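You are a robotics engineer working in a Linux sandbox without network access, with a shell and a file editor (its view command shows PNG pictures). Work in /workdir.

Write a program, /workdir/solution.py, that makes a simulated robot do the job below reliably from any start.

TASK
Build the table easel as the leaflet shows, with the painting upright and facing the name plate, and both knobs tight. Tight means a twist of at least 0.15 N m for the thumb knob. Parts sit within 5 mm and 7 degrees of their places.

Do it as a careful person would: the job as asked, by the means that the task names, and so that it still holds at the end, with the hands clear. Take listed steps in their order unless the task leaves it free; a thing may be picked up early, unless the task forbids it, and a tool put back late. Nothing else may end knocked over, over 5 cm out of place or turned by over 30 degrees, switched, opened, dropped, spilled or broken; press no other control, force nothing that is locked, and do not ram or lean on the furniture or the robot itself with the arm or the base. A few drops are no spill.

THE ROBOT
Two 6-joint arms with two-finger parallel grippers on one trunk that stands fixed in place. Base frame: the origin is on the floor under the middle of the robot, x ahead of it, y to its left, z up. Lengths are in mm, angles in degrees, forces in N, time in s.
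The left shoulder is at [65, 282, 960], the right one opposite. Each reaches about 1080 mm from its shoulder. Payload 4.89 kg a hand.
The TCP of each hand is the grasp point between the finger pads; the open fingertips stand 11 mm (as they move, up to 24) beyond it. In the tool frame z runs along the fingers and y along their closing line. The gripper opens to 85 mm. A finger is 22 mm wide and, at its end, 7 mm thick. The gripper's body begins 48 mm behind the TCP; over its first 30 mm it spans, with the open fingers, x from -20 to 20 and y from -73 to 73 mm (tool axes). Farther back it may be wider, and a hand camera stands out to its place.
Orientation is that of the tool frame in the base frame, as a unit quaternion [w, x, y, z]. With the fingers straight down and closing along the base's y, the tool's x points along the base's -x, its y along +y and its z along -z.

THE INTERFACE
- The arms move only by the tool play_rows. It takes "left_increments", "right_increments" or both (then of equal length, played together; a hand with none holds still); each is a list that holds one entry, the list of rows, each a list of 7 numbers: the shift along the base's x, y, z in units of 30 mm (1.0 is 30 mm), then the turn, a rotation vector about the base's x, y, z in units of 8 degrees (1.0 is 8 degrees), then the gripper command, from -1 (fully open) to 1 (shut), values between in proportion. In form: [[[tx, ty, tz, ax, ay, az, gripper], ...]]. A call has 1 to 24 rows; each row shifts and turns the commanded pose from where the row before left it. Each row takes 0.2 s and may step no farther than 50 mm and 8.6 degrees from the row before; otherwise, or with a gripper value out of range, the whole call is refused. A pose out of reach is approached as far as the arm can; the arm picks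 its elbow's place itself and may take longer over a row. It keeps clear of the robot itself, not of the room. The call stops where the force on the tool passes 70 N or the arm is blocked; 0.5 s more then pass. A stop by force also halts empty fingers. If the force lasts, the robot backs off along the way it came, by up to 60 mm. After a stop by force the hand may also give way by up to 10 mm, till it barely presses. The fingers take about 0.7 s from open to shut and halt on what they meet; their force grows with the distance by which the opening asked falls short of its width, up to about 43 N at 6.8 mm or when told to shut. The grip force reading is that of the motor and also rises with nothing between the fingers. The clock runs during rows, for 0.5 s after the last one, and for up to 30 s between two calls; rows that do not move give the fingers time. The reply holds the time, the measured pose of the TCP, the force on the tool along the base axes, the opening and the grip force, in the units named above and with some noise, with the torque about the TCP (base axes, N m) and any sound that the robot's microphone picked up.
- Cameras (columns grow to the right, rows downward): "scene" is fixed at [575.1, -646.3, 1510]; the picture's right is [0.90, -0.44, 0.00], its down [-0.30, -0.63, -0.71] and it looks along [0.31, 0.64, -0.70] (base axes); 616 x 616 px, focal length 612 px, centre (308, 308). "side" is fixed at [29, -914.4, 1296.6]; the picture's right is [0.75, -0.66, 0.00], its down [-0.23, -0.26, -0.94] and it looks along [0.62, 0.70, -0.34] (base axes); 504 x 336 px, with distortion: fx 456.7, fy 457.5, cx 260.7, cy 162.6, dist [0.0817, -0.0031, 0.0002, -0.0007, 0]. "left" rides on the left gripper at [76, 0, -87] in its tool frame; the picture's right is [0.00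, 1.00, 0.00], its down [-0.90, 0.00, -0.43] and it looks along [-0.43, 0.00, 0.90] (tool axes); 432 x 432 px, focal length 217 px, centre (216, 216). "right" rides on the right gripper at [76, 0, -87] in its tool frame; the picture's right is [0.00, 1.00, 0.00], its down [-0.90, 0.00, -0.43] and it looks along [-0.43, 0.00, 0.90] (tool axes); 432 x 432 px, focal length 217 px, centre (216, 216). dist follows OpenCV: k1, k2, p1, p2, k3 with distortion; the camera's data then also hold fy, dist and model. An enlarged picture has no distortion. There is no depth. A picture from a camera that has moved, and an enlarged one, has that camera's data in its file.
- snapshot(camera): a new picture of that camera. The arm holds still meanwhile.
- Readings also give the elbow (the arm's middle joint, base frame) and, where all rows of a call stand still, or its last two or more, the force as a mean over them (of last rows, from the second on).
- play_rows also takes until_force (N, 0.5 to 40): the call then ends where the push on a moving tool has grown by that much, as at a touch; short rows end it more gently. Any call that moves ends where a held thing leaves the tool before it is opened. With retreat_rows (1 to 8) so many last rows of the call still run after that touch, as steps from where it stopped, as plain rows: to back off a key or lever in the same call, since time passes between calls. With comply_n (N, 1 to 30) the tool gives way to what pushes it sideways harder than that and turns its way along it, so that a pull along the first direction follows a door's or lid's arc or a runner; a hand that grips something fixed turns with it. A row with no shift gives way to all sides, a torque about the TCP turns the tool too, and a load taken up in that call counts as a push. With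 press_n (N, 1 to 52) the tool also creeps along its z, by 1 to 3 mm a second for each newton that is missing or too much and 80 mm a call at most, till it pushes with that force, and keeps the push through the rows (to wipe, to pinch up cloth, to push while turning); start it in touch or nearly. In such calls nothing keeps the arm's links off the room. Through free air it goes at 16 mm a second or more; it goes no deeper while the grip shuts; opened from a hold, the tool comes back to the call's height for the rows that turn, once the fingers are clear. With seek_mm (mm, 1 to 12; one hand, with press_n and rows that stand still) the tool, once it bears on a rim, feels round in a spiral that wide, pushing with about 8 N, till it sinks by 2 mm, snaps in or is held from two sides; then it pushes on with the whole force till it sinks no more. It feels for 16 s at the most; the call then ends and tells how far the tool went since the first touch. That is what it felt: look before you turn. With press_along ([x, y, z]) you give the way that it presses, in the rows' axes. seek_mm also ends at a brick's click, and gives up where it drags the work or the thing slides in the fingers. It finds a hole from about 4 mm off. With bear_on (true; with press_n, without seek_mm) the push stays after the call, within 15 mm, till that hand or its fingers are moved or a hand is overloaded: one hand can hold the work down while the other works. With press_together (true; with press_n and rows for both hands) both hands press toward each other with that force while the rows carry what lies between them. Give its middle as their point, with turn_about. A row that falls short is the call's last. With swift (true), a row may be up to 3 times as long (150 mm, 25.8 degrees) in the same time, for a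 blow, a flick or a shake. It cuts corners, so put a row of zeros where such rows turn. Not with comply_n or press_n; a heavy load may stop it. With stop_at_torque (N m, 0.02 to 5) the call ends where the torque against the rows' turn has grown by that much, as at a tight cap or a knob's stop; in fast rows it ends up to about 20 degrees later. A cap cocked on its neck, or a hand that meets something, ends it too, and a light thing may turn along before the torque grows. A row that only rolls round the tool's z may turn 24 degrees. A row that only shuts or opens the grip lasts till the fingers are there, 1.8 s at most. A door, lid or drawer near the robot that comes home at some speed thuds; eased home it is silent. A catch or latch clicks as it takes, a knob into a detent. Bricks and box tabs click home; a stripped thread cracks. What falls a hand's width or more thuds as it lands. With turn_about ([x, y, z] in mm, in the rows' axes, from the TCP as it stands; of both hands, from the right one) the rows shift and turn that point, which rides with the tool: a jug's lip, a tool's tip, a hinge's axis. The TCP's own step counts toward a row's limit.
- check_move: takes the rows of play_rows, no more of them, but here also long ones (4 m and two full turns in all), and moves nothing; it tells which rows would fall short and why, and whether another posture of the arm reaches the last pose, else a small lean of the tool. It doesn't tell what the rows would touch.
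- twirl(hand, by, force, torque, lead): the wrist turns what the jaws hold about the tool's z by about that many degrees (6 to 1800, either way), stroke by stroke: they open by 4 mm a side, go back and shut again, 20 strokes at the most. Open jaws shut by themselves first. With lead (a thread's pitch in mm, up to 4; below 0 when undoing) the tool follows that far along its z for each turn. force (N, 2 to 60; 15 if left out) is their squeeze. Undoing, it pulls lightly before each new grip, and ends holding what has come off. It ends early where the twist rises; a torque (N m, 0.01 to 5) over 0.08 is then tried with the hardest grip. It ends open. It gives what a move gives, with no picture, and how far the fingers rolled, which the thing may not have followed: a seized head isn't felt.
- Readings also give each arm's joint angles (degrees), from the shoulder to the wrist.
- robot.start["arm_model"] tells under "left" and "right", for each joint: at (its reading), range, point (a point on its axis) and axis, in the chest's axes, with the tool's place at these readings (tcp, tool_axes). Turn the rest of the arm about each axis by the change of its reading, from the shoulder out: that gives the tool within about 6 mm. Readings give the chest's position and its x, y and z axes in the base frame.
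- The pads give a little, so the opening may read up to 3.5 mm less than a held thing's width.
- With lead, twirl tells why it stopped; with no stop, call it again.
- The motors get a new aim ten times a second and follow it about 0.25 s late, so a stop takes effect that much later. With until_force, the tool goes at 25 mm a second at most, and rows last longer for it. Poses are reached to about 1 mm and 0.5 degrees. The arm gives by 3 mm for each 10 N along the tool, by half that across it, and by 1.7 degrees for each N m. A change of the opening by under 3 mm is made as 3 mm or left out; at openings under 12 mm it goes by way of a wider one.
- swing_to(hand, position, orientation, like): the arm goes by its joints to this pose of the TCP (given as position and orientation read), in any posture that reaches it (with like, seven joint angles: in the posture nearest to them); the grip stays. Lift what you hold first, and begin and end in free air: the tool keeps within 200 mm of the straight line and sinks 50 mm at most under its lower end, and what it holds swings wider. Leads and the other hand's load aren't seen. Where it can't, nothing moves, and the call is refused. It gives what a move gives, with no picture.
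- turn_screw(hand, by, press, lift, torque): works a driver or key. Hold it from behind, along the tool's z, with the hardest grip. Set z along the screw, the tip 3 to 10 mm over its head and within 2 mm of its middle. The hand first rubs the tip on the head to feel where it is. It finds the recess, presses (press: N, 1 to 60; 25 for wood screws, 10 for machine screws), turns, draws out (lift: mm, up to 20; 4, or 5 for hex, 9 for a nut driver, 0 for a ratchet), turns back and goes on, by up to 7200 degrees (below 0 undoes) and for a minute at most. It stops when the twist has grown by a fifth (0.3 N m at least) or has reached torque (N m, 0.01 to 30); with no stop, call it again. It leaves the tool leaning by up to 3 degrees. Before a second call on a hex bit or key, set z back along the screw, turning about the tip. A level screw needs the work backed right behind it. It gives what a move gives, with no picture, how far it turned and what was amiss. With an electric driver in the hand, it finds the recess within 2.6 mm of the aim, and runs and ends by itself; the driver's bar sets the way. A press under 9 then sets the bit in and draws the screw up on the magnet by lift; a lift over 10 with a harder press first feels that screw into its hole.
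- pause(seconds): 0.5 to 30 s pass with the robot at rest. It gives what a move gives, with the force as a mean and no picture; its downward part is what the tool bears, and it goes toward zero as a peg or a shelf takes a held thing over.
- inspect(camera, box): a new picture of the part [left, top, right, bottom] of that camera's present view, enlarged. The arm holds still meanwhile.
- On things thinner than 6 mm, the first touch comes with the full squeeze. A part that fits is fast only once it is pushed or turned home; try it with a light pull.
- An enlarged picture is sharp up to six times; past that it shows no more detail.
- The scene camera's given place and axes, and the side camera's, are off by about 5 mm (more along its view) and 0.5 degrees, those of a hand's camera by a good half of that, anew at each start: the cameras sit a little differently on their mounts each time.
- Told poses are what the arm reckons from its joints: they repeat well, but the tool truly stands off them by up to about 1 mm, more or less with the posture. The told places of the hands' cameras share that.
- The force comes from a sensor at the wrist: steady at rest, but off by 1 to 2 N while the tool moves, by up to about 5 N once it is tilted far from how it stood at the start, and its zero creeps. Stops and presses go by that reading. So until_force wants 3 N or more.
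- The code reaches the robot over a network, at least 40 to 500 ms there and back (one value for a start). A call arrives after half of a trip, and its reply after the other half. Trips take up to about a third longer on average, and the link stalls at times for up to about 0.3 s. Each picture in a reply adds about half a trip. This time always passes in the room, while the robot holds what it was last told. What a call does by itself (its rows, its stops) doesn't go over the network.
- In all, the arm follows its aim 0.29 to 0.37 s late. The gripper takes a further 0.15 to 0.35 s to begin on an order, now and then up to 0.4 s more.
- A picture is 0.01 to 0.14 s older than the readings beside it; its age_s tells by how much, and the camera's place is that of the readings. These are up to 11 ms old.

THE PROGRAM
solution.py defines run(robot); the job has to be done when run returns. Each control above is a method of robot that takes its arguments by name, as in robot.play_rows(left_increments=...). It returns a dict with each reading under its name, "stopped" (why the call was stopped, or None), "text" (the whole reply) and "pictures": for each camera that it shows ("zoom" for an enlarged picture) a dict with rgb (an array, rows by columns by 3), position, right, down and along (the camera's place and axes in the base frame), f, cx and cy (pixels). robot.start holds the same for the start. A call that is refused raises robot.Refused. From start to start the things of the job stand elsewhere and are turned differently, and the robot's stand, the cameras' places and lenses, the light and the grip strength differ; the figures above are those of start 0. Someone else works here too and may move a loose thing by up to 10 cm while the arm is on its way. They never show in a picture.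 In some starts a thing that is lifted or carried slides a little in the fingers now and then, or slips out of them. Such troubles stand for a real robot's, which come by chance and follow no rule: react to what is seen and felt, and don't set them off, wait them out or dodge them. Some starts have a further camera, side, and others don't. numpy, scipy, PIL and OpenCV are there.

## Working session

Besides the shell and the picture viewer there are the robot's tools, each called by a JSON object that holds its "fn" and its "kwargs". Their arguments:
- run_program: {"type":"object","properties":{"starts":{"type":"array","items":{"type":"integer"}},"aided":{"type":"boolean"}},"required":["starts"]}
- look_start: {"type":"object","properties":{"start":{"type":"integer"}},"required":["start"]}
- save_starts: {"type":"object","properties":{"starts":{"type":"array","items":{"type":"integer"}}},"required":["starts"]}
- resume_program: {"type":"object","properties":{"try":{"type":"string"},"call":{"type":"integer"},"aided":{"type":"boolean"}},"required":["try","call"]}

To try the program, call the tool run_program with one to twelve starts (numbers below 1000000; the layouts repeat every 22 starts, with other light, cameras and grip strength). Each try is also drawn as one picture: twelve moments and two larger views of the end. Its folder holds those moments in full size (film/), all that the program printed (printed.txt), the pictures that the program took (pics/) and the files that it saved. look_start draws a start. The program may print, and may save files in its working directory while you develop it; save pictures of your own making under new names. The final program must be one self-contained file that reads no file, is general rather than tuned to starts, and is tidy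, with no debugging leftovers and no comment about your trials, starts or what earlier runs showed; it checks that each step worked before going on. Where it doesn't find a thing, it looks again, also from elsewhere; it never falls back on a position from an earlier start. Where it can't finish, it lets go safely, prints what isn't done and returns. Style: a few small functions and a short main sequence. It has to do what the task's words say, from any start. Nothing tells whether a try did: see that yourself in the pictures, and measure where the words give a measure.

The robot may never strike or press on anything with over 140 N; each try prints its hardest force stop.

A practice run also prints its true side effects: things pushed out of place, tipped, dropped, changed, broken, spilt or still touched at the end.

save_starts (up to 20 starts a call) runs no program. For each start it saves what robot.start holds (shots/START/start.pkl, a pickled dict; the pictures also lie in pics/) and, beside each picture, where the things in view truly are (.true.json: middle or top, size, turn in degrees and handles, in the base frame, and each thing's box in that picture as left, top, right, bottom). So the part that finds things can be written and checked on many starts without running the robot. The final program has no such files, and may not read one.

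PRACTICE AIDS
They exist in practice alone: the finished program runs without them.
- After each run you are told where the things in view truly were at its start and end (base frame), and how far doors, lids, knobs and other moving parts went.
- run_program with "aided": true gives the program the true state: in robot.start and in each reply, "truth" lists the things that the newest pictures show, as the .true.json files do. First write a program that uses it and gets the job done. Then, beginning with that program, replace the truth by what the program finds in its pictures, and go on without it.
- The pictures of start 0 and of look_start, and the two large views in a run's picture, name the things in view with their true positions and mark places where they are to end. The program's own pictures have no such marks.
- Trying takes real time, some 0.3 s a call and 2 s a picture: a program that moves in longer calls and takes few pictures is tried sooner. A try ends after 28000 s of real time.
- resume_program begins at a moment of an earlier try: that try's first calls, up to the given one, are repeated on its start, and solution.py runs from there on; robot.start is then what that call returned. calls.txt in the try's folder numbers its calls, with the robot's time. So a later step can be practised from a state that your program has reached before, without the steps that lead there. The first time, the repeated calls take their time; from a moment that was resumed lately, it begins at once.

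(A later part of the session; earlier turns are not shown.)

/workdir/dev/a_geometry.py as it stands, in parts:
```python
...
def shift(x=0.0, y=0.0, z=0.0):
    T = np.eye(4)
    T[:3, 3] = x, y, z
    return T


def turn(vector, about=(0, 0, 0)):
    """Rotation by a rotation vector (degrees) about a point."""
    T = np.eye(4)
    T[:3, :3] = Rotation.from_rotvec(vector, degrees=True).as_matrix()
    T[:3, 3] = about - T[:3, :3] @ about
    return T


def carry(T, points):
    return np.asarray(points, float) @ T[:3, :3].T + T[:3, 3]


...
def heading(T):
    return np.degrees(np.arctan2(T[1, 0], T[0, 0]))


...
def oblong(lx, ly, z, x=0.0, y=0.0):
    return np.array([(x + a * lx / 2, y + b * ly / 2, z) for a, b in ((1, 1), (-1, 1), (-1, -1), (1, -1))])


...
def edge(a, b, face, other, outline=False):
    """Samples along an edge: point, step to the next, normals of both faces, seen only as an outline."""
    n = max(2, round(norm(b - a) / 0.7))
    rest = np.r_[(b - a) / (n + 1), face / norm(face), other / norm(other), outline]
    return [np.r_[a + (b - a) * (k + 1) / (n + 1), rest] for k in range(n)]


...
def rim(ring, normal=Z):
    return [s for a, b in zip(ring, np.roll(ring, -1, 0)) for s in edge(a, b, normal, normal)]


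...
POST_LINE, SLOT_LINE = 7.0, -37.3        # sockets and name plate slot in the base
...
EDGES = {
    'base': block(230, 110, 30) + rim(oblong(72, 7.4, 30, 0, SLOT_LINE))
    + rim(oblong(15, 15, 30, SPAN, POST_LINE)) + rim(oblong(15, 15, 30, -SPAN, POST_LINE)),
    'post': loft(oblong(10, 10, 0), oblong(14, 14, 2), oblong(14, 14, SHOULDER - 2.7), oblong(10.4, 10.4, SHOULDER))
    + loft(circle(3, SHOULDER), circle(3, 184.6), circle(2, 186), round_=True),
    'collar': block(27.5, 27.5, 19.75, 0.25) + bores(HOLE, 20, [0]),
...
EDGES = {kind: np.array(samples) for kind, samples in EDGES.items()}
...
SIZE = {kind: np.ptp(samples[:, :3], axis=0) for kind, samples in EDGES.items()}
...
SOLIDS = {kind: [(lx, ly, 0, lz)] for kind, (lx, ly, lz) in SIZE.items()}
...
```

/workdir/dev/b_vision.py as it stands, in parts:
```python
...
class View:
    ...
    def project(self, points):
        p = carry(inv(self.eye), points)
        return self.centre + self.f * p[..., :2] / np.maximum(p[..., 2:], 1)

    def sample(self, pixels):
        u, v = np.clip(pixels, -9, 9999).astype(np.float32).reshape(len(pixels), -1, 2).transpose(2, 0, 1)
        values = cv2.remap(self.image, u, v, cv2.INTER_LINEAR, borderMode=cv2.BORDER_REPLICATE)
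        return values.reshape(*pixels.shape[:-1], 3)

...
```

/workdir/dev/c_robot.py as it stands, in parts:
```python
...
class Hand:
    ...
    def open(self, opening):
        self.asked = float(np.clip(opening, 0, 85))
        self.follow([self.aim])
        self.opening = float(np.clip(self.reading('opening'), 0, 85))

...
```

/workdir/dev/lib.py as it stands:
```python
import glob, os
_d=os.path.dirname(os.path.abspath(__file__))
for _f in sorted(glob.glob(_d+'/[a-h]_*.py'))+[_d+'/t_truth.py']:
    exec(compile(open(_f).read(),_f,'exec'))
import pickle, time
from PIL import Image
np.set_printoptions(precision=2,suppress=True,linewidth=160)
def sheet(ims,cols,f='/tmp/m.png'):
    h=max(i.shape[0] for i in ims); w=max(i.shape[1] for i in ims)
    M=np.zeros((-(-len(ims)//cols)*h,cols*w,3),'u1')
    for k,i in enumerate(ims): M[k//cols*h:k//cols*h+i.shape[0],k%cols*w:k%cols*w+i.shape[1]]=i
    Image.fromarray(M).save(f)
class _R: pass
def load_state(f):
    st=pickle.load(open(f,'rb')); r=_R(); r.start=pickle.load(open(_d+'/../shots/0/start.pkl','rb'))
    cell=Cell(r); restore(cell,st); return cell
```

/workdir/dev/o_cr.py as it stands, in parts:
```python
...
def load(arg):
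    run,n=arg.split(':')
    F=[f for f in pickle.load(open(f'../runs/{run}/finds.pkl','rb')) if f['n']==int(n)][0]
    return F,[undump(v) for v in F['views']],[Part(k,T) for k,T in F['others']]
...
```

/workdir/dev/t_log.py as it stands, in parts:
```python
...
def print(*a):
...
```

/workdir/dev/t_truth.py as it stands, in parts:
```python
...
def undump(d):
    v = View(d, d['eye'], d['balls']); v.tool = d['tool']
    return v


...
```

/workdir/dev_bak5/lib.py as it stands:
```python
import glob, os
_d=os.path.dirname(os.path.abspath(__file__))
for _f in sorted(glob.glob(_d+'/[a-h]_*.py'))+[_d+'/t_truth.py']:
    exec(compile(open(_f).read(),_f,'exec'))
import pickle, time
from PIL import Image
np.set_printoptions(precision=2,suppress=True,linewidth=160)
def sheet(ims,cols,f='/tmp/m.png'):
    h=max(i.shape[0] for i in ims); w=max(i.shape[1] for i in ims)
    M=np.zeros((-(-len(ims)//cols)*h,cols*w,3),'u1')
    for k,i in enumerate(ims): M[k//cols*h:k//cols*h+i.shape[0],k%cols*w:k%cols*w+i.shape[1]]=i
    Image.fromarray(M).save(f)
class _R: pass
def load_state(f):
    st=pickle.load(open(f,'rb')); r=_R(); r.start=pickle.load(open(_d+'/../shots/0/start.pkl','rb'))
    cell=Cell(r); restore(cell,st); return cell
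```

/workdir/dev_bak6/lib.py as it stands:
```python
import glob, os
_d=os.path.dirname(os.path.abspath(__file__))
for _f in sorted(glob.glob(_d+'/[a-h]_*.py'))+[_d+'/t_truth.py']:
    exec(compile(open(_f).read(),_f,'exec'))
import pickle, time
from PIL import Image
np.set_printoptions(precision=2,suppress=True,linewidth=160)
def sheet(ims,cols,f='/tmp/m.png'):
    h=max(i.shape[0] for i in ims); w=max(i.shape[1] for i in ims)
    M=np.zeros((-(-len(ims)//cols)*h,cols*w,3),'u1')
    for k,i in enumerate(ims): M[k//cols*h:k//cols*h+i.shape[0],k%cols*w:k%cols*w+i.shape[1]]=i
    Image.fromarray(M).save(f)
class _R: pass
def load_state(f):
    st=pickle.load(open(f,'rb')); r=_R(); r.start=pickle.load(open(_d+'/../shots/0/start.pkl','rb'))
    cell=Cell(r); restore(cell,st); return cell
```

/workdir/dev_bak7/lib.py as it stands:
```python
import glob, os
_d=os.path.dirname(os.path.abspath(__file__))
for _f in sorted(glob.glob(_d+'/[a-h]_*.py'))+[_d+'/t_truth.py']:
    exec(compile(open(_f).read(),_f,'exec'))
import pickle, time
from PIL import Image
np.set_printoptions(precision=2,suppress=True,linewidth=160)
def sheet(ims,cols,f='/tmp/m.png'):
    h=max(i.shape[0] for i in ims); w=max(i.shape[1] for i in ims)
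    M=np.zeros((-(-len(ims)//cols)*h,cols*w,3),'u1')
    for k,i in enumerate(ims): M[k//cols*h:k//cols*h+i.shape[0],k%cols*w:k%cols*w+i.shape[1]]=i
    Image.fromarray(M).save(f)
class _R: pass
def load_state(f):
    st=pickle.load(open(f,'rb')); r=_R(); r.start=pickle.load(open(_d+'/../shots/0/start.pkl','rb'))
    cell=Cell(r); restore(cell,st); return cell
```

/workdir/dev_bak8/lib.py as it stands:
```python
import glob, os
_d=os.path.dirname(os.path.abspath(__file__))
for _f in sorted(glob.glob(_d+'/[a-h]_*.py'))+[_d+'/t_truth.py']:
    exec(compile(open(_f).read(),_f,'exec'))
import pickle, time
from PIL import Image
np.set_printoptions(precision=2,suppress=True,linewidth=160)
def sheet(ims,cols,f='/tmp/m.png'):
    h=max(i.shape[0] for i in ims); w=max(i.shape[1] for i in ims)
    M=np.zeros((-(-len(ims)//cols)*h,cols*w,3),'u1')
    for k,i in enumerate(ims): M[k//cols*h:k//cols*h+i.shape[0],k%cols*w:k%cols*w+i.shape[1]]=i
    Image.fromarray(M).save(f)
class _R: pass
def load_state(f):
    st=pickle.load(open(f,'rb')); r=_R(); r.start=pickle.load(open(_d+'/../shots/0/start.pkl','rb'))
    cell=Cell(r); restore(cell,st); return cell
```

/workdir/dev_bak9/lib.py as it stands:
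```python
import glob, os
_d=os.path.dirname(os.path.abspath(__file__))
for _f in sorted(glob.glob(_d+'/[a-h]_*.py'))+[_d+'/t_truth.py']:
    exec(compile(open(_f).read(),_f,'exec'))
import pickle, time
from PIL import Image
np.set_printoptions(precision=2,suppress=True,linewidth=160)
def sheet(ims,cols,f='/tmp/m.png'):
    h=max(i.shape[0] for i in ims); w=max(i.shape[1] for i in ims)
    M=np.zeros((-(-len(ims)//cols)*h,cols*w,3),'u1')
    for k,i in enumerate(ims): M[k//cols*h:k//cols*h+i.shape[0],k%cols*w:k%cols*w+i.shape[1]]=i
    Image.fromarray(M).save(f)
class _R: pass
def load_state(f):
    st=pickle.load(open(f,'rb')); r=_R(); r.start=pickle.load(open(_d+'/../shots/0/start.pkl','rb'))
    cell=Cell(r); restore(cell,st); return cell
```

```bash
cd /workdir/dev; cat o_right.py; ls ../runs/028_start132/*.pkl | tr '\n' ' '
```

```text
from lib import *
import sys, lib
def tilt(T): return round(float(np.degrees(np.arccos(np.clip(T[2,2],-1,1)))))
def camlean(T): return (180-tilt(T))*(-1 if T[2,0]>0 else 1)
def play(cell,name):
    part=cell.parts[name]; site=cell.parts['base'].T; out=[]; t=time.time(); start=part.middle()[:2].round()
    for _ in range(8):
        c,h,g,goal=plan_seating(cell,name,site)
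        if h: out.append('SEAT %s c%.0f w%.0f %d>%d'%(h.name[0],c,g.width,camlean(part.T@g.T),camlean(goal@g.T))); break
        spot,h,g=plan_relocation(cell,name,site,Solids([]))
        if spot is None and abs(part.T[2,:3]).max()<0.99 and (plan:=plan_shove(cell,part)):
            out.append('[shove %s %s by %s]'%(plan[0].name[0],plan[1][:3,3].round(),plan[2].round()))
            part.T=shift(*plan[2])@part.T
            axis=abs(part.T[2,:3]).argmax(); part.T=turn(np.degrees(np.cross(part.T[:3,axis],Z))/part.T[2,axis],part.middle())@part.T
            part.T=shift(z=TABLE-part.points()[:,2].min())@part.T
            continue
        if spot is None:
            def fake(cell,n,site,lane):
                s,h,g=plan_relocation(cell,n,site,lane); out.append('(%s %s)'%(n,'NO' if s is None else s[:2,3].round()))
                if s is not None: cell.parts[n].T=s
            lib.relocate=fake
            path=clear_lane(cell,part,site)
            full=len(path)
            try: path,h,press,op=plan_slide(cell,part,path)
            except Trouble as e: out.append('STUCK %d'%len(path)); break
            part.T=path[-1]; out.append('[slide %s %d %s]'%(h.name[0],len(path),part.middle()[:2].round()))
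            if len(path)==full:
                axis=abs(part.T[2,:3]).argmax(); part.T=turn(np.degrees(np.cross(part.T[:3,axis],Z))/part.T[2,axis],part.middle())@part.T
                part.T=shift(z=TABLE-part.points()[:,2].min())@part.T
            continue
        out.append('[%s c%.0f w%.0f %d>%d tilt %d %s]'%(h.name[0],g.cost,g.width,camlean(part.T@g.T),camlean(spot@g.T),tilt(spot),spot[:2,3].round()) if h else 'DRAG'); part.T=sunk_flat(Part(part.kind,spot)).T
    print(name,start,' '.join(out),'%.0fs'%(time.time()-t),flush=True)
if __name__=='__main__':
  rng=np.random.default_rng(int(sys.argv[1]))
  for f in sys.argv[2:]:
    run,name,*st=f.split(':'); name=name.replace('_',' ')
    if st: play(load_state(f'../runs/{run}/state_{st[0]}.pkl'),name); continue
    prev=(['site']+list(SEATS))[list(SEATS).index(name)].replace(' ','')
    cell=load_state(f'../runs/{run}/state_{prev}.pkl'); site=cell.parts['base'].T; kind=kind_of(name); part=cell.parts[name]; home=part.middle()
    ways={'post':[90*X],'crest':[90*X],'plate':[90*X,-90*X,180*X,0*X],'collar':[90*X],'knob':[90*X,180*X,45*X,130*X],'painting':[90*X,-90*X]}.get(kind,[90*X,180*X,20*Y])
    for way in ways:
      for rep in range(2):
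        while True:
            T=shift(*(home[:2]+rng.uniform(0,0.7)*(site[:2,3]-home[:2])+rng.normal(0,70,2)))@turn(rng.uniform(0,360)*Z)@resting(kind,way)
            if cell.solids(but=[part]).distance(Part(kind,T).points()).min()>1 and on_table(cell,Part(kind,T).points(),0): break
        keep={n:p.T for n,p in cell.parts.items()}; part.T=T; play(cell,name)
        for n in keep: cell.parts[n].T=keep[n]
../runs/028_start132/finds.pkl ../runs/028_start132/fits.pkl ../runs/028_start132/state_bar.pkl ../runs/028_start132/state_collar1.pkl ../runs/028_start132/state_collar2.pkl ../runs/028_start132/state_crest.pkl ../runs/028_start132/state_knob1.pkl ../runs/028_start132/state_knob2.pkl ../runs/028_start132/state_ledge.pkl ../runs/028_start132/state_lost105.pkl ../runs/028_start132/state_lost110.pkl ../runs/028_start132/state_lost149.pkl ../runs/028_start132/state_lost34.pkl ../runs/028_start132/state_lost48.pkl ../runs/028_start132/state_lost66.pkl ../runs/028_start132/state_lost91.pkl ../runs/028_start132/state_painting.pkl ../runs/028_start132/state_plate.pkl ../runs/028_start132/state_post1.pkl ../runs/028_start132/state_post2.pkl ../runs/028_start132/state_rail.pkl ../runs/028_start132/state_reloc1.pkl ../runs/028_start132/state_reloc151.pkl ../runs/028_start132/state_reloc28.pkl ../runs/028_start132/state_reloc36.pkl ../runs/028_start132/state_reloc88.pkl ../runs/028_start132/state_reloc93.pkl ../runs/028_start132/state_site.pkl 
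```

```bash
cd /workdir/runs; python - <<'E'
import glob,re,collections
res=collections.defaultdict(list)
for f in sorted(glob.glob('0[23]*_start*/log.txt')):
    L=open(f).read().splitlines()
    cur=None
    for l in L:
        if l.startswith('  pick'):
            kind=l.split()[1]; cur=[]; lean=l.split()[4]
        elif cur is not None and 'shortfall' in l:
            cur.append(float(l.split()[-1]))
        elif cur and (l.startswith('== state') or l.startswith('Trying')):
            res[kind].append((len(cur),f[:12],lean,l[:30] if l.startswith('Try') else '')); cur=None
for k,v in res.items():
    print(k,len(v),sorted(collections.Counter(n for n,*_ in v).items()))
    print('   ',[x for x in v if x[0]>4])
E
python - <<'E'
import glob
# pecks in the unaided batch: runs of "3 moves + inspect"
for d in sorted(glob.glob('/workdir/runs/034_*')):
    s=''.join('i' if 'inspect' in l else 'T' if 'twirl' in l else 'p' for l in open(d+'/calls.txt'))
    import re
    print(d[-3:],len(s),[(m.start(),len(m.group())//4) for m in re.finditer(r'(pppi){5,}',s)], [(m.start(),len(m.group())) for m in re.finditer(r'p{12,}',s)])
E
```

```text
post 103 [(1, 88), (2, 3), (3, 6), (4, 4), (5, 1), (15, 1)]
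    [(5, '020_start40/', '0', ''), (15, '028_start133', '1', '')]
collar 92 [(1, 90), (2, 1), (3, 1)]
    []
ledge 44 [(1, 41), (2, 1), (4, 1), (6, 1)]
    [(6, '026_start124', '15', 'Trying again: the ledge is not')]
painting 31 [(1, 18), (2, 6), (3, 4), (4, 2), (9, 1)]
    [(9, '020_start38/', '0', '')]
bar 36 [(1, 20), (2, 6), (4, 5), (21, 5)]
    [(21, '028_start128', '0', 'Trying again: the bar does not'), (21, '028_start128', '0', 'Trying again: the bar does not'), (21, '028_start128', '0', 'Trying again: the bar does not'), (21, '028_start128', '0', 'Trying again: the bar does not'), (21, '028_start128', '0', 'Trying again: the bar does not')]
rail 20 [(1, 17), (2, 1), (3, 1), (5, 1)]
    [(5, '020_start6/l', '0', '')]
crest 14 [(1, 8), (2, 2), (5, 1), (15, 1), (18, 1), (25, 1)]
    [(18, '028_start126', '45', ''), (5, '028_start129', '30', ''), (25, '028_start132', '30', ''), (15, '028_start133', '45', '')]
plate 13 [(1, 4), (2, 2), (3, 1), (6, 1), (7, 2), (11, 1), (14, 1), (15, 1)]
    [(6, '020_start26/', '-36', ''), (7, '020_start38/', '22', ''), (7, '020_start40/', '22', ''), (11, '020_start6/l', '22', ''), (14, '026_start125', '23', ''), (15, '028_start136', '22', '')]
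150 814 [] [(273, 16)]
151 403 [] []
152 546 [(209, 5), (242, 7), (277, 8), (313, 7)] []
153 367 [(339, 6)] [(230, 13), (263, 22)]
154 488 [(372, 5), (398, 11), (448, 9)] []
155 377 [(97, 5)] []
156 354 [(167, 5)] []
157 478 [(222, 5), (428, 5), (454, 5)] [(350, 22)]
158 776 [(435, 5), (461, 11), (511, 12), (652, 5), (678, 11), (728, 11)] [(312, 22), (338, 16)]
159 389 [] []
160 378 [(183, 6), (246, 5)] []
161 342 [] [(233, 13)]
```

```bash
cd /workdir/runs; for r in 028_start136 026_start125 020_start6; do echo "#### $r"; awk '/pick plate/{p=1} p' $r/log.txt | grep -v "stop:\|off aim\|peck above" | cut -c1-175 | head -42; done
```

```text
#### 028_start136
  pick plate left lean 37 w 70 cost 3.6 at [ 804.44 -150.91  747.41] -62
    fit#100 [505] t=1458 locate plate q=0.80 moved [ 0.62 -0.26 -0.01] [ 0.04 -0.01  0.23] err [ 0.86 -0.22 -0.6 ] yaw -62.1/-62.0 z[748.0, 782.0]
    fit#101 [507] t=1460 take plate q=0.84 moved [0.58 0.2  0.05] [-0.02  0.03 -0.09] err [ 1.45 -0.02 -0.55] yaw -62.2/-62.0 z[748.0, 782.0]
      [512] heard: ['heard: thud']
FORCED DROP plate row 13 of 46 [ 779.16  -40.44 1079.52]
Trying again: forced drop of plate.
   TILTED {'name': 'stamped name plate', 'centre': [651.0, 66.0, 760.0], 'size': [70.0, 6.0, 34.0], 'yaw': -95.0, 'tilt': 71, 'foot_top_z': [740.0, 780.0]}
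== state lost102 call 518 t 1481.8
  stock [(np.float64(265.6), 'plate'), (np.float64(3.5), 'crest'), (np.float64(2.4), 'rail'), (np.float64(2.1), 'knob 2')] 16 table [ 577.5  -505.   1000.44  697.5 ]
  find#103 [541] far plate at [779. -40.] -> tilt 71 q 0.75 err [-0.3  0.5 -0.3] true ([651.0, 66.0, 760.0], 71, 740.0) cpu 18
  find#104 [549] near plate at [652.  66.] -> tilt 71 q 0.48 err [-0.   0.4 -0.1] true ([651.0, 66.0, 760.0], 71, 740.0) cpu 29
== state reloc104 call 549 t 1571.8
  relocate plate tilt 71 -> (0, array([625.,  50., 740.])) cpu 0
  pick plate left lean 22 w 70 cost 17.7 at [635.27  69.75 754.33] -95
    fit#105 [552] t=1610 locate plate q=0.84 moved [ 0.18 -0.11  0.23] [ 0.02  0.1  -0.  ] err [0.15 0.28 0.14] yaw -94.8/-95.0 z[740.0, 780.0]
    fit#106 [554] t=1613 take plate q=0.93 moved [ 0.06 -0.05  0.4 ] [ 0.01 -0.05 -0.02] err [0.21 0.23 0.55] yaw -94.8/-95.0 z[740.0, 780.0]
    fit#107 [560] t=1625 check_hold plate q=0.79 moved [-1.31 -0.68 -0.11] [-0.19  1.43 -0.11] err [-0.04 -0.75  0.17] yaw -90.0/-91.0 z[769.0, 804.0]
  find#108 [573] near plate at [624.  50.] -> tilt 0 q 0.44 err [-0.4 -1.2  0. ] true ([626.0, 51.0, 757.0], 0, 740.0) cpu 25
  pick plate left lean 22 w 70 cost 2.2 at [625.58  49.76 740.  ] -91
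    fit#109 [576] t=1688 locate plate q=0.92 moved [ 0.89  0.53 -0.37] [-0.08 -0.15  0.  ] err [ 0.42 -0.69 -0.37] yaw -90.8/-91.0 z[740.0, 774.0]
    fit#110 [578] t=1690 take plate q=0.92 moved [ 0.25 -0.05 -0.09] [-0.   -0.06 -0.03] err [ 0.66 -0.74 -0.46] yaw -90.8/-91.0 z[740.0, 774.0]
    fit#111 [586] t=1706 sight_bearer base q=0.72 moved [1.15 0.08 0.06] [-0.   -0.01  0.14] err [ 0.78 -0.32  0.06] yaw 127.5/127.0 z[740.0, 770.0]
    fit#112 [587] t=1706 check_hold plate q=0.92 moved [-0.07  0.01 -0.05] [ 0.01 -0.13 -0.06] err [ 0.92  0.05 -0.25] yaw 127.4/127.0 z[794.0, 828.0]
    fit#113 [592] t=1714 check_hold plate q=0.91 moved [0.08 0.   0.05] [-0.08  0.02 -0.  ] err [ 0.24  0.14 -0.01] yaw 127.8/128.0 z[770.0, 804.0]
   shortfall 10.0
    fit#114 [596] t=1720 check_hold plate q=0.87 moved [-0.04  0.02 -0.01] [ 0.02 -0.   -0.02] err [ 0.61  0.1  -0.16] yaw 127.8/128.0 z[770.0, 804.0]
   shortfall 9.9
    fit#115 [600] t=1725 check_hold plate q=0.95 moved [ 0.06 -0.    0.04] [-0.07  0.03  0.03] err [ 0.88 -0.45 -0.1 ] yaw 127.8/128.0 z[770.0, 804.0]
   shortfall 9.9
    fit#116 [604] t=1731 check_hold plate q=0.93 moved [-0.04  0.03 -0.01] [ 0.04  0.   -0.01] err [0.56 0.14 0.05] yaw 127.8/128.0 z[770.0, 804.0]
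   shortfall 10.1
    fit#117 [608] t=1736 check_hold plate q=0.89 moved [0. 0. 0.] [ 0.   -0.01 -0.03] err [ 0.27 -0.14 -0.13] yaw 127.8/128.0 z[770.0, 804.0]
   shortfall 9.9
    fit#118 [612] t=1740 sight_bearer base q=0.70 moved [-0.01  0.38  0.31] [-0.31  0.29 -0.28] err [0.84 0.14 0.31] yaw 127.3/127.0 z[740.0, 770.0]
    fit#119 [613] t=1740 check_hold plate q=0.92 moved [ 0.02 -0.02  0.01] [-0.04 -0.    0.02] err [ 0.76 -0.17  0.35] yaw 127.8/128.0 z[792.0, 826.0]
    fit#120 [618] t=1748 check_hold plate q=0.90 moved [0.01 0.04 0.02] [ 0.03  0.04 -0.04] err [ 0.   -0.18 -0.03] yaw 127.2/127.0 z[770.0, 804.0]
   shortfall 10.0
    fit#121 [622] t=1754 check_hold plate q=0.88 moved [-0.01  0.   -0.  ] [ 0.02  0.04 -0.05] err [0.5  0.56 0.16] yaw 127.2/127.0 z[770.0, 804.0]
   shortfall 10.2
    fit#122 [626] t=1759 check_hold plate q=0.89 moved [0.   0.01 0.  ] [ 0.05  0.   -0.04] err [ 0.96  0.24 -0.15] yaw 127.6/128.0 z[770.0, 804.0]
   shortfall 9.9
    fit#123 [630] t=1765 check_hold plate q=0.88 moved [-0.01  0.01  0.01] [ 0.01  0.05 -0.04] err [ 0.19 -0.06 -0.13] yaw 127.6/128.0 z[770.0, 804.0]
#### 026_start125
  pick plate right lean 23 w 70 cost 2.2 at [ 817.98 -371.03  747.95] -111
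    fit#121 [593] t=1618 locate plate q=0.93 moved [-0.34  0.27 -0.11] [0.1  0.26 0.01] err [ 0.49 -0.6  -0.16] yaw -111.4/-111.0 z[748.0, 782.0]
    fit#122 [595] t=1620 take plate q=0.90 moved [0.06 0.03 0.33] [ 0.13  0.23 -0.04] err [ 0.62 -0.61  0.18] yaw -111.4/-111.0 z[748.0, 782.0]
    fit#123 [602] t=1631 sight_bearer base q=0.77 moved [0.27 0.71 0.2 ] [ 0.15 -0.02 -0.34] err [0.98 0.85 0.2 ] yaw -10.3/-10.0 z[740.0, 770.0]
    fit#124 [603] t=1631 check_hold plate q=0.90 moved [ 0.02 -0.    0.01] [ 0.04  0.07 -0.11] err [ 1.07  0.69 -0.03] yaw -10.0/-10.0 z[792.0, 827.0]
    fit#125 [608] t=1638 check_hold plate q=0.92 moved [-0.02  0.   -0.  ] [-0.    0.06  0.05] err [0.92 1.49 0.16] yaw -9.9/-10.0 z[770.0, 804.0]
   shortfall 10.2
    fit#126 [612] t=1642 check_hold plate q=0.93 moved [ 0.01 -0.01  0.01] [ 0.01  0.01 -0.05] err [1.13 1.05 0.3 ] yaw -10.0/-10.0 z[770.0, 804.0]
   shortfall 10.4
    fit#127 [616] t=1647 check_hold plate q=0.93 moved [-0.    0.01 -0.01] [-0.01 -0.01  0.03] err [1.1  0.59 0.43] yaw -10.0/-10.0 z[770.0, 804.0]
   shortfall 10.4
    fit#128 [620] t=1652 check_hold plate q=0.93 moved [ 0. -0.  0.] [-0.   -0.01 -0.02] err [1.29 1.25 0.37] yaw -10.0/-10.0 z[770.0, 804.0]
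   shortfall 10.3
    fit#129 [624] t=1657 check_hold plate q=0.92 moved [ 0.  0. -0.] [0.01 0.   0.04] err [1.83 1.3  0.11] yaw -9.9/-10.0 z[770.0, 804.0]
   shortfall 10.1
    fit#130 [628] t=1661 sight_bearer base q=0.72 moved [ 0.44 -0.15  0.39] [ 0.25 -0.06  0.03] err [1.41 0.67 0.39] yaw -10.3/-10.0 z[740.0, 770.0]
    fit#131 [629] t=1661 check_hold plate q=0.90 moved [ 0.03  0.09 -0.01] [ 0.1  -0.06  0.02] err [ 1.66  1.33 -0.01] yaw -9.9/-10.0 z[792.0, 826.0]
    fit#132 [634] t=1667 check_hold plate q=0.93 moved [-0.05 -0.04  0.04] [0.05 0.05 0.02] err [1.48 1.21 0.12] yaw -9.9/-10.0 z[770.0, 804.0]
   shortfall 10.1
    fit#133 [638] t=1672 check_hold plate q=0.91 moved [ 0.06 -0.03  0.02] [ 0.01 -0.08 -0.03] err [1.11 0.81 0.32] yaw -10.0/-10.0 z[770.0, 804.0]
   shortfall 10.2
    fit#134 [642] t=1677 check_hold plate q=0.92 moved [ 0.02 -0.01  0.  ] [-0.01 -0.03  0.01] err [1.06 1.35 0.21] yaw -10.0/-10.0 z[770.0, 804.0]
   shortfall 10.1
    fit#135 [646] t=1682 check_hold plate q=0.92 moved [-0.01  0.01 -0.  ] [-0.01 -0.   -0.01] err [1.67 0.99 0.07] yaw -10.0/-10.0 z[770.0, 804.0]
   shortfall 9.9
    fit#136 [650] t=1687 check_hold plate q=0.91 moved [-0.   -0.05 -0.02] [-0.16  0.04  0.03] err [ 1.75  0.62 -0.12] yaw -10.0/-10.0 z[770.0, 804.0]
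   shortfall 9.7
    fit#137 [654] t=1692 check_hold plate q=0.92 moved [ 0.01 -0.01  0.  ] [-0.   -0.03 -0.06] err [1.65 0.79 0.05] yaw -10.0/-10.0 z[770.0, 804.0]
   shortfall 10.0
    fit#138 [658] t=1696 check_hold plate q=0.94 moved [ 0.    0.01 -0.  ] [ 0.   -0.02 -0.01] err [1.51 0.61 0.23] yaw -10.0/-10.0 z[770.0, 804.0]
   shortfall 10.1
    fit#139 [662] t=1701 check_hold plate q=0.94 moved [ 0.01 -0.02  0.01] [ 0.02 -0.01 -0.  ] err [1.03 0.95 0.32] yaw -10.0/-10.0 z[770.0, 804.0]
   shortfall 10.2
    fit#140 [666] t=1706 check_hold plate q=0.95 moved [-0.13 -0.08  0.05] [0.01 0.06 0.06] err [1.64 0.72 0.08] yaw -10.0/-10.0 z[760.0, 794.0]
   shortfall -0.1
    fit#141 [670] t=1711 locate plate q=0.86 moved [ 0.03  0.78 -0.39] [ 0.02 -0.01  0.39] err [ 1.75  0.65 -0.17] yaw -9.9/-10.0 z[760.0, 794.0]
== state plate call 670 t 1711.2
The easel is built.
#### 020_start6
  pick plate right lean 22 at [ 881.21 -381.81  747.84] -86
    fit#93 [402] t=1056 locate plate q=0.84 moved [ 0.82 -0.82 -0.29] [0.03 0.13 0.51] err [ 0.    0.39 -0.45] yaw -85.6/-86.0 z[748.0, 782.0]
    fit#94 [404] t=1059 take plate q=0.88 moved [ 0.72 -0.29  0.18] [ 0.01  0.25 -0.02] err [ 0.8   0.09 -0.27] yaw -85.6/-86.0 z[748.0, 782.0]
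      [409] heard: ['heard: thud']
Trying again: the plate slipped out of the fingers.
== state lost95 call 414 t 1078.6
  stock [(np.float64(2.5), 'knob 1'), (np.float64(2.3), 'plate'), (np.float64(1.9), 'collar 2'), (np.float64(1.7), 'base')] 16 table [ 625.  -700.  1000.   547.5]
  pick plate right lean 22 at [ 881.15 -381.95  747.71] -86
    fit#96 [429] t=1118 locate plate q=0.92 moved [ 0.9  -2.18 -0.25] [0.11 0.11 0.61] err [ 0.   -0.15 -0.55] yaw -85.5/-86.0 z[748.0, 782.0]
    fit#97 [431] t=1121 take plate q=0.88 moved [ 0.3  -0.11  0.06] [-0.02  0.22  0.08] err [ 0.37 -0.26 -0.49] yaw -85.4/-86.0 z[748.0, 782.0]
    fit#98 [438] t=1135 sight_bearer base q=0.84 moved [-2.04 -0.64  0.38] [ 0.05 -0.22  0.3 ] err [-0.45  0.21  0.38] yaw -79.1/-79.0 z[740.0, 770.0]
    fit#99 [439] t=1135 check_hold plate q=0.91 moved [ 0.09 -0.02 -0.07] [ 0.13  0.12 -0.06] err [ 0.59  0.01 -0.45] yaw -79.6/-80.0 z[793.0, 827.0]
    fit#100 [444] t=1142 check_hold plate q=0.95 moved [-0.02  0.05  0.01] [ 0.08 -0.    0.01] err [ 0.78 -0.44  0.17] yaw -79.2/-79.0 z[770.0, 804.0]
   shortfall 10.0
    fit#101 [448] t=1148 check_hold plate q=0.95 moved [ 0.01 -0.05 -0.01] [-0.05  0.02  0.07] err [ 0.41 -0.56 -0.1 ] yaw -79.0/-79.0 z[770.0, 804.0]
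   shortfall 9.7
    fit#102 [452] t=1153 check_hold plate q=0.89 moved [ 0.    0.01 -0.01] [ 0.01  0.02 -0.08] err [ 0.48  0.25 -0.14] yaw -79.1/-79.0 z[770.0, 804.0]
   shortfall 9.7
    fit#103 [456] t=1159 check_hold plate q=0.93 moved [-0.01  0.    0.01] [ 0.   -0.01  0.03] err [0.18 0.21 0.09] yaw -79.1/-79.0 z[770.0, 804.0]
   shortfall 9.9
    fit#104 [460] t=1164 check_hold plate q=0.93 moved [ 0.01 -0.01 -0.  ] [-0.01  0.01  0.03] err [ 0.32 -0.29  0.3 ] yaw -79.1/-79.0 z[770.0, 804.0]
   shortfall 10.1
    fit#105 [464] t=1169 sight_bearer base q=0.76 moved [-0.42  0.03  0.18] [ 0.06 -0.12 -0.01] err [-0.84  0.24  0.18] yaw -79.1/-79.0 z[740.0, 770.0]
    fit#106 [465] t=1169 check_hold plate q=0.96 moved [-0.   -0.01  0.  ] [-0.01 -0.02 -0.  ] err [ 0.65 -0.34 -0.25] yaw -79.1/-79.0 z[792.0, 826.0]
    fit#107 [470] t=1176 check_hold plate q=0.89 moved [-0.01  0.02  0.  ] [ 0.02  0.01 -0.02] err [0.5  0.45 0.19] yaw -79.0/-79.0 z[770.0, 804.0]
   shortfall 10.2
    fit#108 [474] t=1182 check_hold plate q=0.92 moved [-0.01 -0.01  0.  ] [-0.01  0.02  0.02] err [ 0.12  0.14 -0.01] yaw -79.1/-79.0 z[770.0, 804.0]
   shortfall 10.0
    fit#109 [478] t=1188 check_hold plate q=0.89 moved [ 0.01 -0.01 -0.  ] [-0.01 -0.   -0.  ] err [0.88 0.13 0.09] yaw -79.1/-79.0 z[770.0, 804.0]
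   shortfall 10.1
    fit#110 [482] t=1193 check_hold plate q=0.94 moved [-0.02 -0.01  0.01] [-0.03  0.02 -0.02] err [ 0.64 -0.48  0.08] yaw -79.1/-79.0 z[770.0, 804.0]
   shortfall 10.0
    fit#111 [486] t=1198 check_hold plate q=0.93 moved [-0.01  0.03  0.  ] [0.04 0.02 0.01] err [ 0.62 -0.11  0.09] yaw -79.1/-79.0 z[770.0, 804.0]
   shortfall 10.0
    fit#112 [490] t=1204 check_hold plate q=0.89 moved [-0.31 -0.08  0.  ] [-0.17  0.88  0.01] err [ 0.68 -0.58 -0.09] yaw -79.1/-79.0 z[760.0, 794.0]
   shortfall -0.1
    fit#113 [494] t=1210 locate plate q=0.84 moved [ 0.83 -0.39 -0.35] [ 0.04 -0.12 -0.34] err [ 0.27 -0.22 -0.25] yaw -79.5/-79.0 z[760.0, 794.0]
== state plate call 494 t 1209.9
The easel is built.
```

```bash
cd /workdir/dev; cat > o_peck.py <<'E'
from lib import *
import sys
kind=sys.argv[1]; lead={'plate':'base','crest':'rail','painting':'ledge','post':'base'}[kind]; seat={'plate':(0,SLOT_LINE,20),'crest':(0,0,3),'painting':(0,0,6),'post':(0,0,0)}[kind]
for d in sorted(glob.glob('../runs/0[123]*_start*')):
    if not os.path.exists(d+'/fits.pkl') or int(d.split('/')[-1][:3])<17: continue
    try: F=pickle.load(open(d+'/fits.pkl','rb'))
    except Exception: continue
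    out=[]; prev=None
    for f in F:
        if f['caller']=='sight_bearer' and f['kind']==lead: prev=f; out.append('|'); first=True; continue
        if f['kind']==kind and f['caller']=='check_hold' and prev is not None:
            R=inv(prev['after']@shift(*seat))@f['after']
            if first: first=False; tool_=f['views'][0]['tool']; continue
            if abs(R[0,3])>6 or abs(R[1,3])>6: continue
            y=(heading(R)+90)%180-90
            out.append('%s(%.1f,%.1f %.1f)'%('IN' if R[2,3]<4 else '',R[0,3],R[1,3],y))
            cam=(inv(prev['after'])@f['views'][0]['eye'])[:3,3]-seat
    if any('(' in o for o in out): print(d[8:],'cam',cam.round(),' '.join(out).strip('| '))
E
python o_peck.py plate; python o_peck.py crest
```

```text
020_start17 cam [  -0. -100.   90.] (0.1,-0.2 0.4) IN(0.2,0.9 0.4)
020_start26 cam [ -2.   4. 147.] (-0.4,3.3 -0.2) (-0.4,-1.5 0.1) (0.5,-0.6 0.2) (1.1,-4.5 0.2) (-0.6,-2.0 0.3) | IN(-0.3,-1.3 -0.0)
020_start27 cam [  -3. -106.   83.] IN(-0.3,1.1 0.1)
020_start38 cam [   1. -121.   71.] (0.4,-0.2 -0.3) (0.8,-0.3 -0.3) (0.2,-1.7 -0.3) (1.3,0.4 -0.2) (-0.8,-0.8 -0.3) | (0.0,0.6 -0.3) IN(0.5,0.8 -0.3)
020_start40 cam [   1. -105.   81.] (0.3,0.5 -0.1) (0.3,0.5 -0.1) (0.1,-0.3 -0.1) (1.1,-0.1 -0.1) (-0.8,0.3 -0.1) | (-0.2,-0.5 -0.1) IN(0.2,0.7 -0.1)
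020_start47 cam [   2. -105.   86.] (-0.4,-0.1 -0.4) IN(-0.1,1.1 -0.5)
020_start6 cam [  -0. -115.   70.] (0.6,-0.2 -0.0) (-0.2,0.4 0.1) (-0.4,-1.6 0.0) (1.0,0.0 0.0) (-0.7,-0.5 0.0) | (-0.2,-0.3 0.1) (0.2,0.7 0.1) (-0.0,-0.9 0.1) (0.7,-0.0 0.0) (-0.7,0.3 0.0) IN(1.0,0.8 0.1)
026_start125 cam [   2. -104.   83.] (0.5,0.3 0.4) (1.7,1.2 0.4) (0.9,-0.3 0.4) (1.9,0.6 0.4) (0.5,0.4 0.4) | (1.7,0.7 0.3) (1.2,1.1 0.3) (1.4,-0.4 0.3) (1.9,0.4 0.3) (-0.1,0.7 0.3) (1.8,1.2 0.3) (-0.1,-0.3 0.3) (2.5,-0.5 0.3) IN(-0.2,0.6 0.3)
028_start126 cam [   0. -107.   85.] IN(-0.3,0.8 -0.1)
028_start129 cam [ -0. -24. 142.] IN(0.0,1.1 -0.1)
028_start132 cam [  2.   8. 151.] (-0.9,0.1 0.4) (-0.6,2.5 0.3) IN(-0.6,0.0 0.4)
028_start133 cam [ -0. -98.  96.] IN(-0.1,1.0 -0.1)
028_start136 cam [   1. -109.   85.] (-0.8,-0.5 0.3) (-0.4,0.1 0.3) (-0.9,-1.2 0.3) (0.4,-0.6 0.3) (-1.0,-0.4 0.2) | (-0.2,-0.3 -0.0) (-0.2,0.4 -0.1) (-0.5,-1.2 0.4) (1.1,-0.2 0.3) (-0.8,-0.6 0.3) (1.1,0.3 0.2) (-0.1,-1.2 0.2) (1.2,-1.5 0.2) (-1.1,0.6 0.2) IN(-0.2,1.0 0.2)
020_start17 cam [-79.  -1. 146.] IN(-0.4,0.0 -0.3)
020_start26 cam [ 75.   2. 142.] IN(0.4,-0.2 0.0)
020_start27 cam [102.   1. 121.] IN(-0.0,-0.8 0.3)
020_start38 cam [-78.   2. 145.] IN(-0.1,0.6 -0.0)
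020_start40 cam [-81.  -0. 148.] (-1.4,0.2 0.3) IN(0.1,-0.8 0.3)
020_start47 cam [ 75.  -3. 141.] IN(1.2,-0.4 -0.1)
020_start6 cam [-78.   1. 145.] IN(-0.8,-0.0 -0.0)
020_start69 cam [-76.   1. 139.] IN(-1.4,-1.0 -0.1)
026_start125 cam [ 74.  -1. 139.] (-1.5,-0.0 -0.2) IN(0.0,0.9 -0.2)
028_start126 cam [   2. -137.   47.] (0.4,-0.2 0.4) (0.7,-0.7 0.4) (1.4,0.9 0.4) (-0.4,0.2 0.5) (1.6,0.1 0.5) | (0.7,-0.0 0.3) (1.0,-0.8 0.3) (1.3,1.0 0.3) (0.4,0.0 0.3) (1.6,0.2 0.3) (0.6,-1.0 0.3) (1.9,0.8 0.3) (0.5,0.8 0.3) (1.5,-0.7 0.3) (0.9,-1.5 0.3) (0.8,1.1 0.4) | (0.9,-0.3 0.3) IN(1.0,-2.4 0.3)
028_start129 cam [  1. 136.  15.] (-2.4,1.1 -0.1) (-1.9,-0.3 -0.1) (-1.9,2.6 -0.4) (-2.6,0.6 -0.4) IN(-0.6,3.4 -0.2)
028_start132 cam [ -1. 138.  34.] (0.3,1.6 0.1) (-0.2,1.8 -0.1) (-0.7,-1.2 0.0) (0.9,0.7 0.1) (-1.4,0.3 0.2) | (-0.6,1.0 -0.0) (-0.0,2.3 0.1) (-0.7,-0.9 0.2) (0.3,0.3 0.3) (-1.2,-0.1 0.4) (0.1,1.1 0.4) (-1.3,-0.3 -0.2) (0.4,-1.2 -0.1) (-1.2,1.9 0.0) (0.1,-0.0 0.1) (-0.7,-2.9 0.2) | (-0.3,1.9 0.1) (-0.1,-0.2 0.2) (-0.6,-1.8 0.4) (0.6,-0.2 -0.0) (-1.6,0.8 0.1) (0.6,1.8 0.1) (-1.7,-2.0 0.2) (-0.2,-1.1 0.3) IN(-1.0,4.3 0.2)
028_start133 cam [ -2. 135.  50.] (0.7,-0.1 0.4) (0.0,0.8 0.4) (0.1,-1.4 0.4) (1.0,-0.5 0.5) (-0.9,-0.2 0.5) | (0.1,0.2 0.4) (0.1,0.8 0.4) (-0.2,-0.6 0.4) (0.9,-0.1 0.5) (-1.4,0.4 0.4) (0.6,0.8 0.4) (-1.3,-0.8 0.4) (0.4,-0.7 0.3) (-0.3,0.7 0.4) IN(-0.2,2.7 0.5)
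028_start136 cam [130.  -0.  54.] IN(3.7,-0.3 0.1)
```

```bash
cd /workdir/dev; cat > o_slot.py <<'E'
from lib import *
import sys
rel=[]; est=[]
EDGES['slot']=np.array(rim(oblong(72,7.4,30,0,SLOT_LINE))); SOLIDS['slot']=[]; SIZE['slot']=np.array([72,7.4,30.])
def strip(y):
    EDGES['slot']=np.array(edge(np.array([-33,y,30.]),np.array([33,y,30.]),Z,Z))
for d in sorted(glob.glob('../runs/0[123]*_start*')):
    if not os.path.exists(d+'/fits.pkl') or int(d.split('/')[-1][:3])<17: continue
    try: F=pickle.load(open(d+'/fits.pkl','rb'))
    except Exception: continue
    B=[f for f in F if f['kind']=='base' and f['caller']=='sight_bearer']; P=[f for f in F if f['kind']=='plate' and f['caller']=='locate']
    if not P or not P[-1]['truth'] or P[-1]['truth']['foot_top_z'][0]!=760: continue
    b,p=B[-1],P[-1]; Tb=shift(*b['truth']['centre'][:2],740)@turn(heading(b['after'])*Z)
    r=carry(inv(Tb),p['truth']['centre']); rel.append(r)
    v=undump(b['views'][1]); 
    # profile across the slot on the plane of the top
    ys=np.arange(-58,-28,0.1); xs=np.linspace(-25,25,21)
    G=np.stack([*np.meshgrid(xs,ys),np.full((len(ys),len(xs)),30.)],-1)
    prof=v.sample(v.project(carry(b['after'],G.reshape(-1,3))).reshape(len(ys),len(xs),2)).mean(1)
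    g=norm(gaussian_filter1d(prof,2,axis=0,order=1),axis=1)
    pk=[i for i in range(1,len(g)-1) if g[i]>g[i-1] and g[i]>=g[i+1] and g[i]>0.15*g.max()]
    xs2=np.arange(-42,42,0.1); ys2=np.linspace(-39,-35,9)
    G=np.stack([*np.meshgrid(xs2,ys2,indexing='ij'),np.full((len(xs2),len(ys2)),30.)],-1)
    prof=v.sample(v.project(carry(b['after'],G.reshape(-1,3))).reshape(len(xs2),len(ys2),2)).mean(1)
    g2=norm(gaussian_filter1d(prof,2,axis=0,order=1),axis=1)
    print(d[8:],r,'cam',carry(inv(b['after']),v.eye[:3,3]).round(),'edges',[(round(ys[i],1),round(float(g[i]),1)) for i in pk],'x',xs2[g2[:200].argmax()].round(1),xs2[-200+g2[-200:].argmax()].round(1))
print(np.mean(rel,0),np.std(rel,0))
E
python o_slot.py | sed 's/np.float64//g'
```

```text
020_start17 [  0.5  -37.16  37.  ] cam [  25. -134.  185.] edges [((-55.3), 3.9), ((-40.8), 3.5), ((-39.6), 11.5), ((-33.6), 13.9)] x -36.0 35.4
020_start26 [ -0.38 -37.01  37.  ] cam [ 23. -60. 199.] edges [((-55.6), 4.9), ((-55.0), 14.2), ((-41.4), 5.6), ((-35.7), 23.2), ((-33.6), 23.8)] x -36.2 36.2
020_start27 [ -0.39 -37.12  37.  ] cam [  21. -142.  136.] edges [((-55.2), 4.5), ((-40.1), 12.9), ((-37.6), 2.3), ((-33.4), 10.5)] x -35.9 35.4
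020_start38 [  0.13 -37.16  37.  ] cam [ -24. -159.  123.] edges [((-55.2), 4.8), ((-40.2), 10.8), ((-33.5), 10.7), ((-32.4), 2.1)] x -35.5 35.9
020_start40 [  0.1  -37.48  37.  ] cam [ -25. -143.  133.] edges [((-55.5), 4.0), ((-54.9), 3.0), ((-54.3), 2.7), ((-40.5), 16.8), ((-39.7), 2.6), ((-33.7), 8.7)] x -35.4 35.9
020_start47 [ -0.14 -37.12  37.  ] cam [  29. -139.  136.] edges [((-55.4), 5.9), ((-40.6), 19.7), ((-33.7), 11.3)] x -36.0 36.0
020_start6 [ -0.1  -37.66  37.  ] cam [ -26. -151.  126.] edges [((-55.1), 8.0), ((-53.9), 3.5), ((-40.4), 12.6), ((-33.4), 12.9), ((-32.5), 5.4)] x -35.4 35.9
026_start125 [ -0.46 -36.67  37.  ] cam [ -22. -142.  136.] edges [((-55.2), 3.3), ((-40.3), 12.7), ((-33.5), 10.1)] x -35.5 35.9
028_start126 [ -0.53 -38.08  37.  ] cam [  24. -144.  137.] edges [((-55.6), 6.4), ((-55.1), 3.3), ((-54.4), 3.3), ((-40.7), 18.1), ((-33.8), 10.6), ((-32.9), 4.2)] x -35.9 36.0
028_start129 [  0.34 -36.12  37.  ] cam [  24. -103.  196.] edges [((-54.9), 11.8), ((-41.1), 5.0), ((-37.8), 21.6), ((-35.2), 3.6), ((-33.5), 18.0)] x -36.0 36.1
028_start132 [ -0.94 -36.61  37.  ] cam [-23. -71. 205.] edges [((-54.8), 10.9), ((-41.1), 2.7), ((-35.8), 15.8), ((-33.5), 17.0)] x -36.1 36.0
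028_start133 [ -0.19 -37.48  37.  ] cam [ -24. -134.  190.] edges [((-55.2), 4.9), ((-54.2), 2.1), ((-40.7), 2.7), ((-40.1), 2.1), ((-39.3), 11.6), ((-33.5), 12.9)] x -35.3 36.1
028_start136 [ -0.05 -36.4   37.  ] cam [ -24. -146.  138.] edges [((-55.2), 3.8), ((-54.2), 2.0), ((-40.1), 9.6), ((-33.4), 9.6)] x -35.4 36.0
[ -0.16 -37.08  37.  ] [0.37 0.51 0.  ]
```

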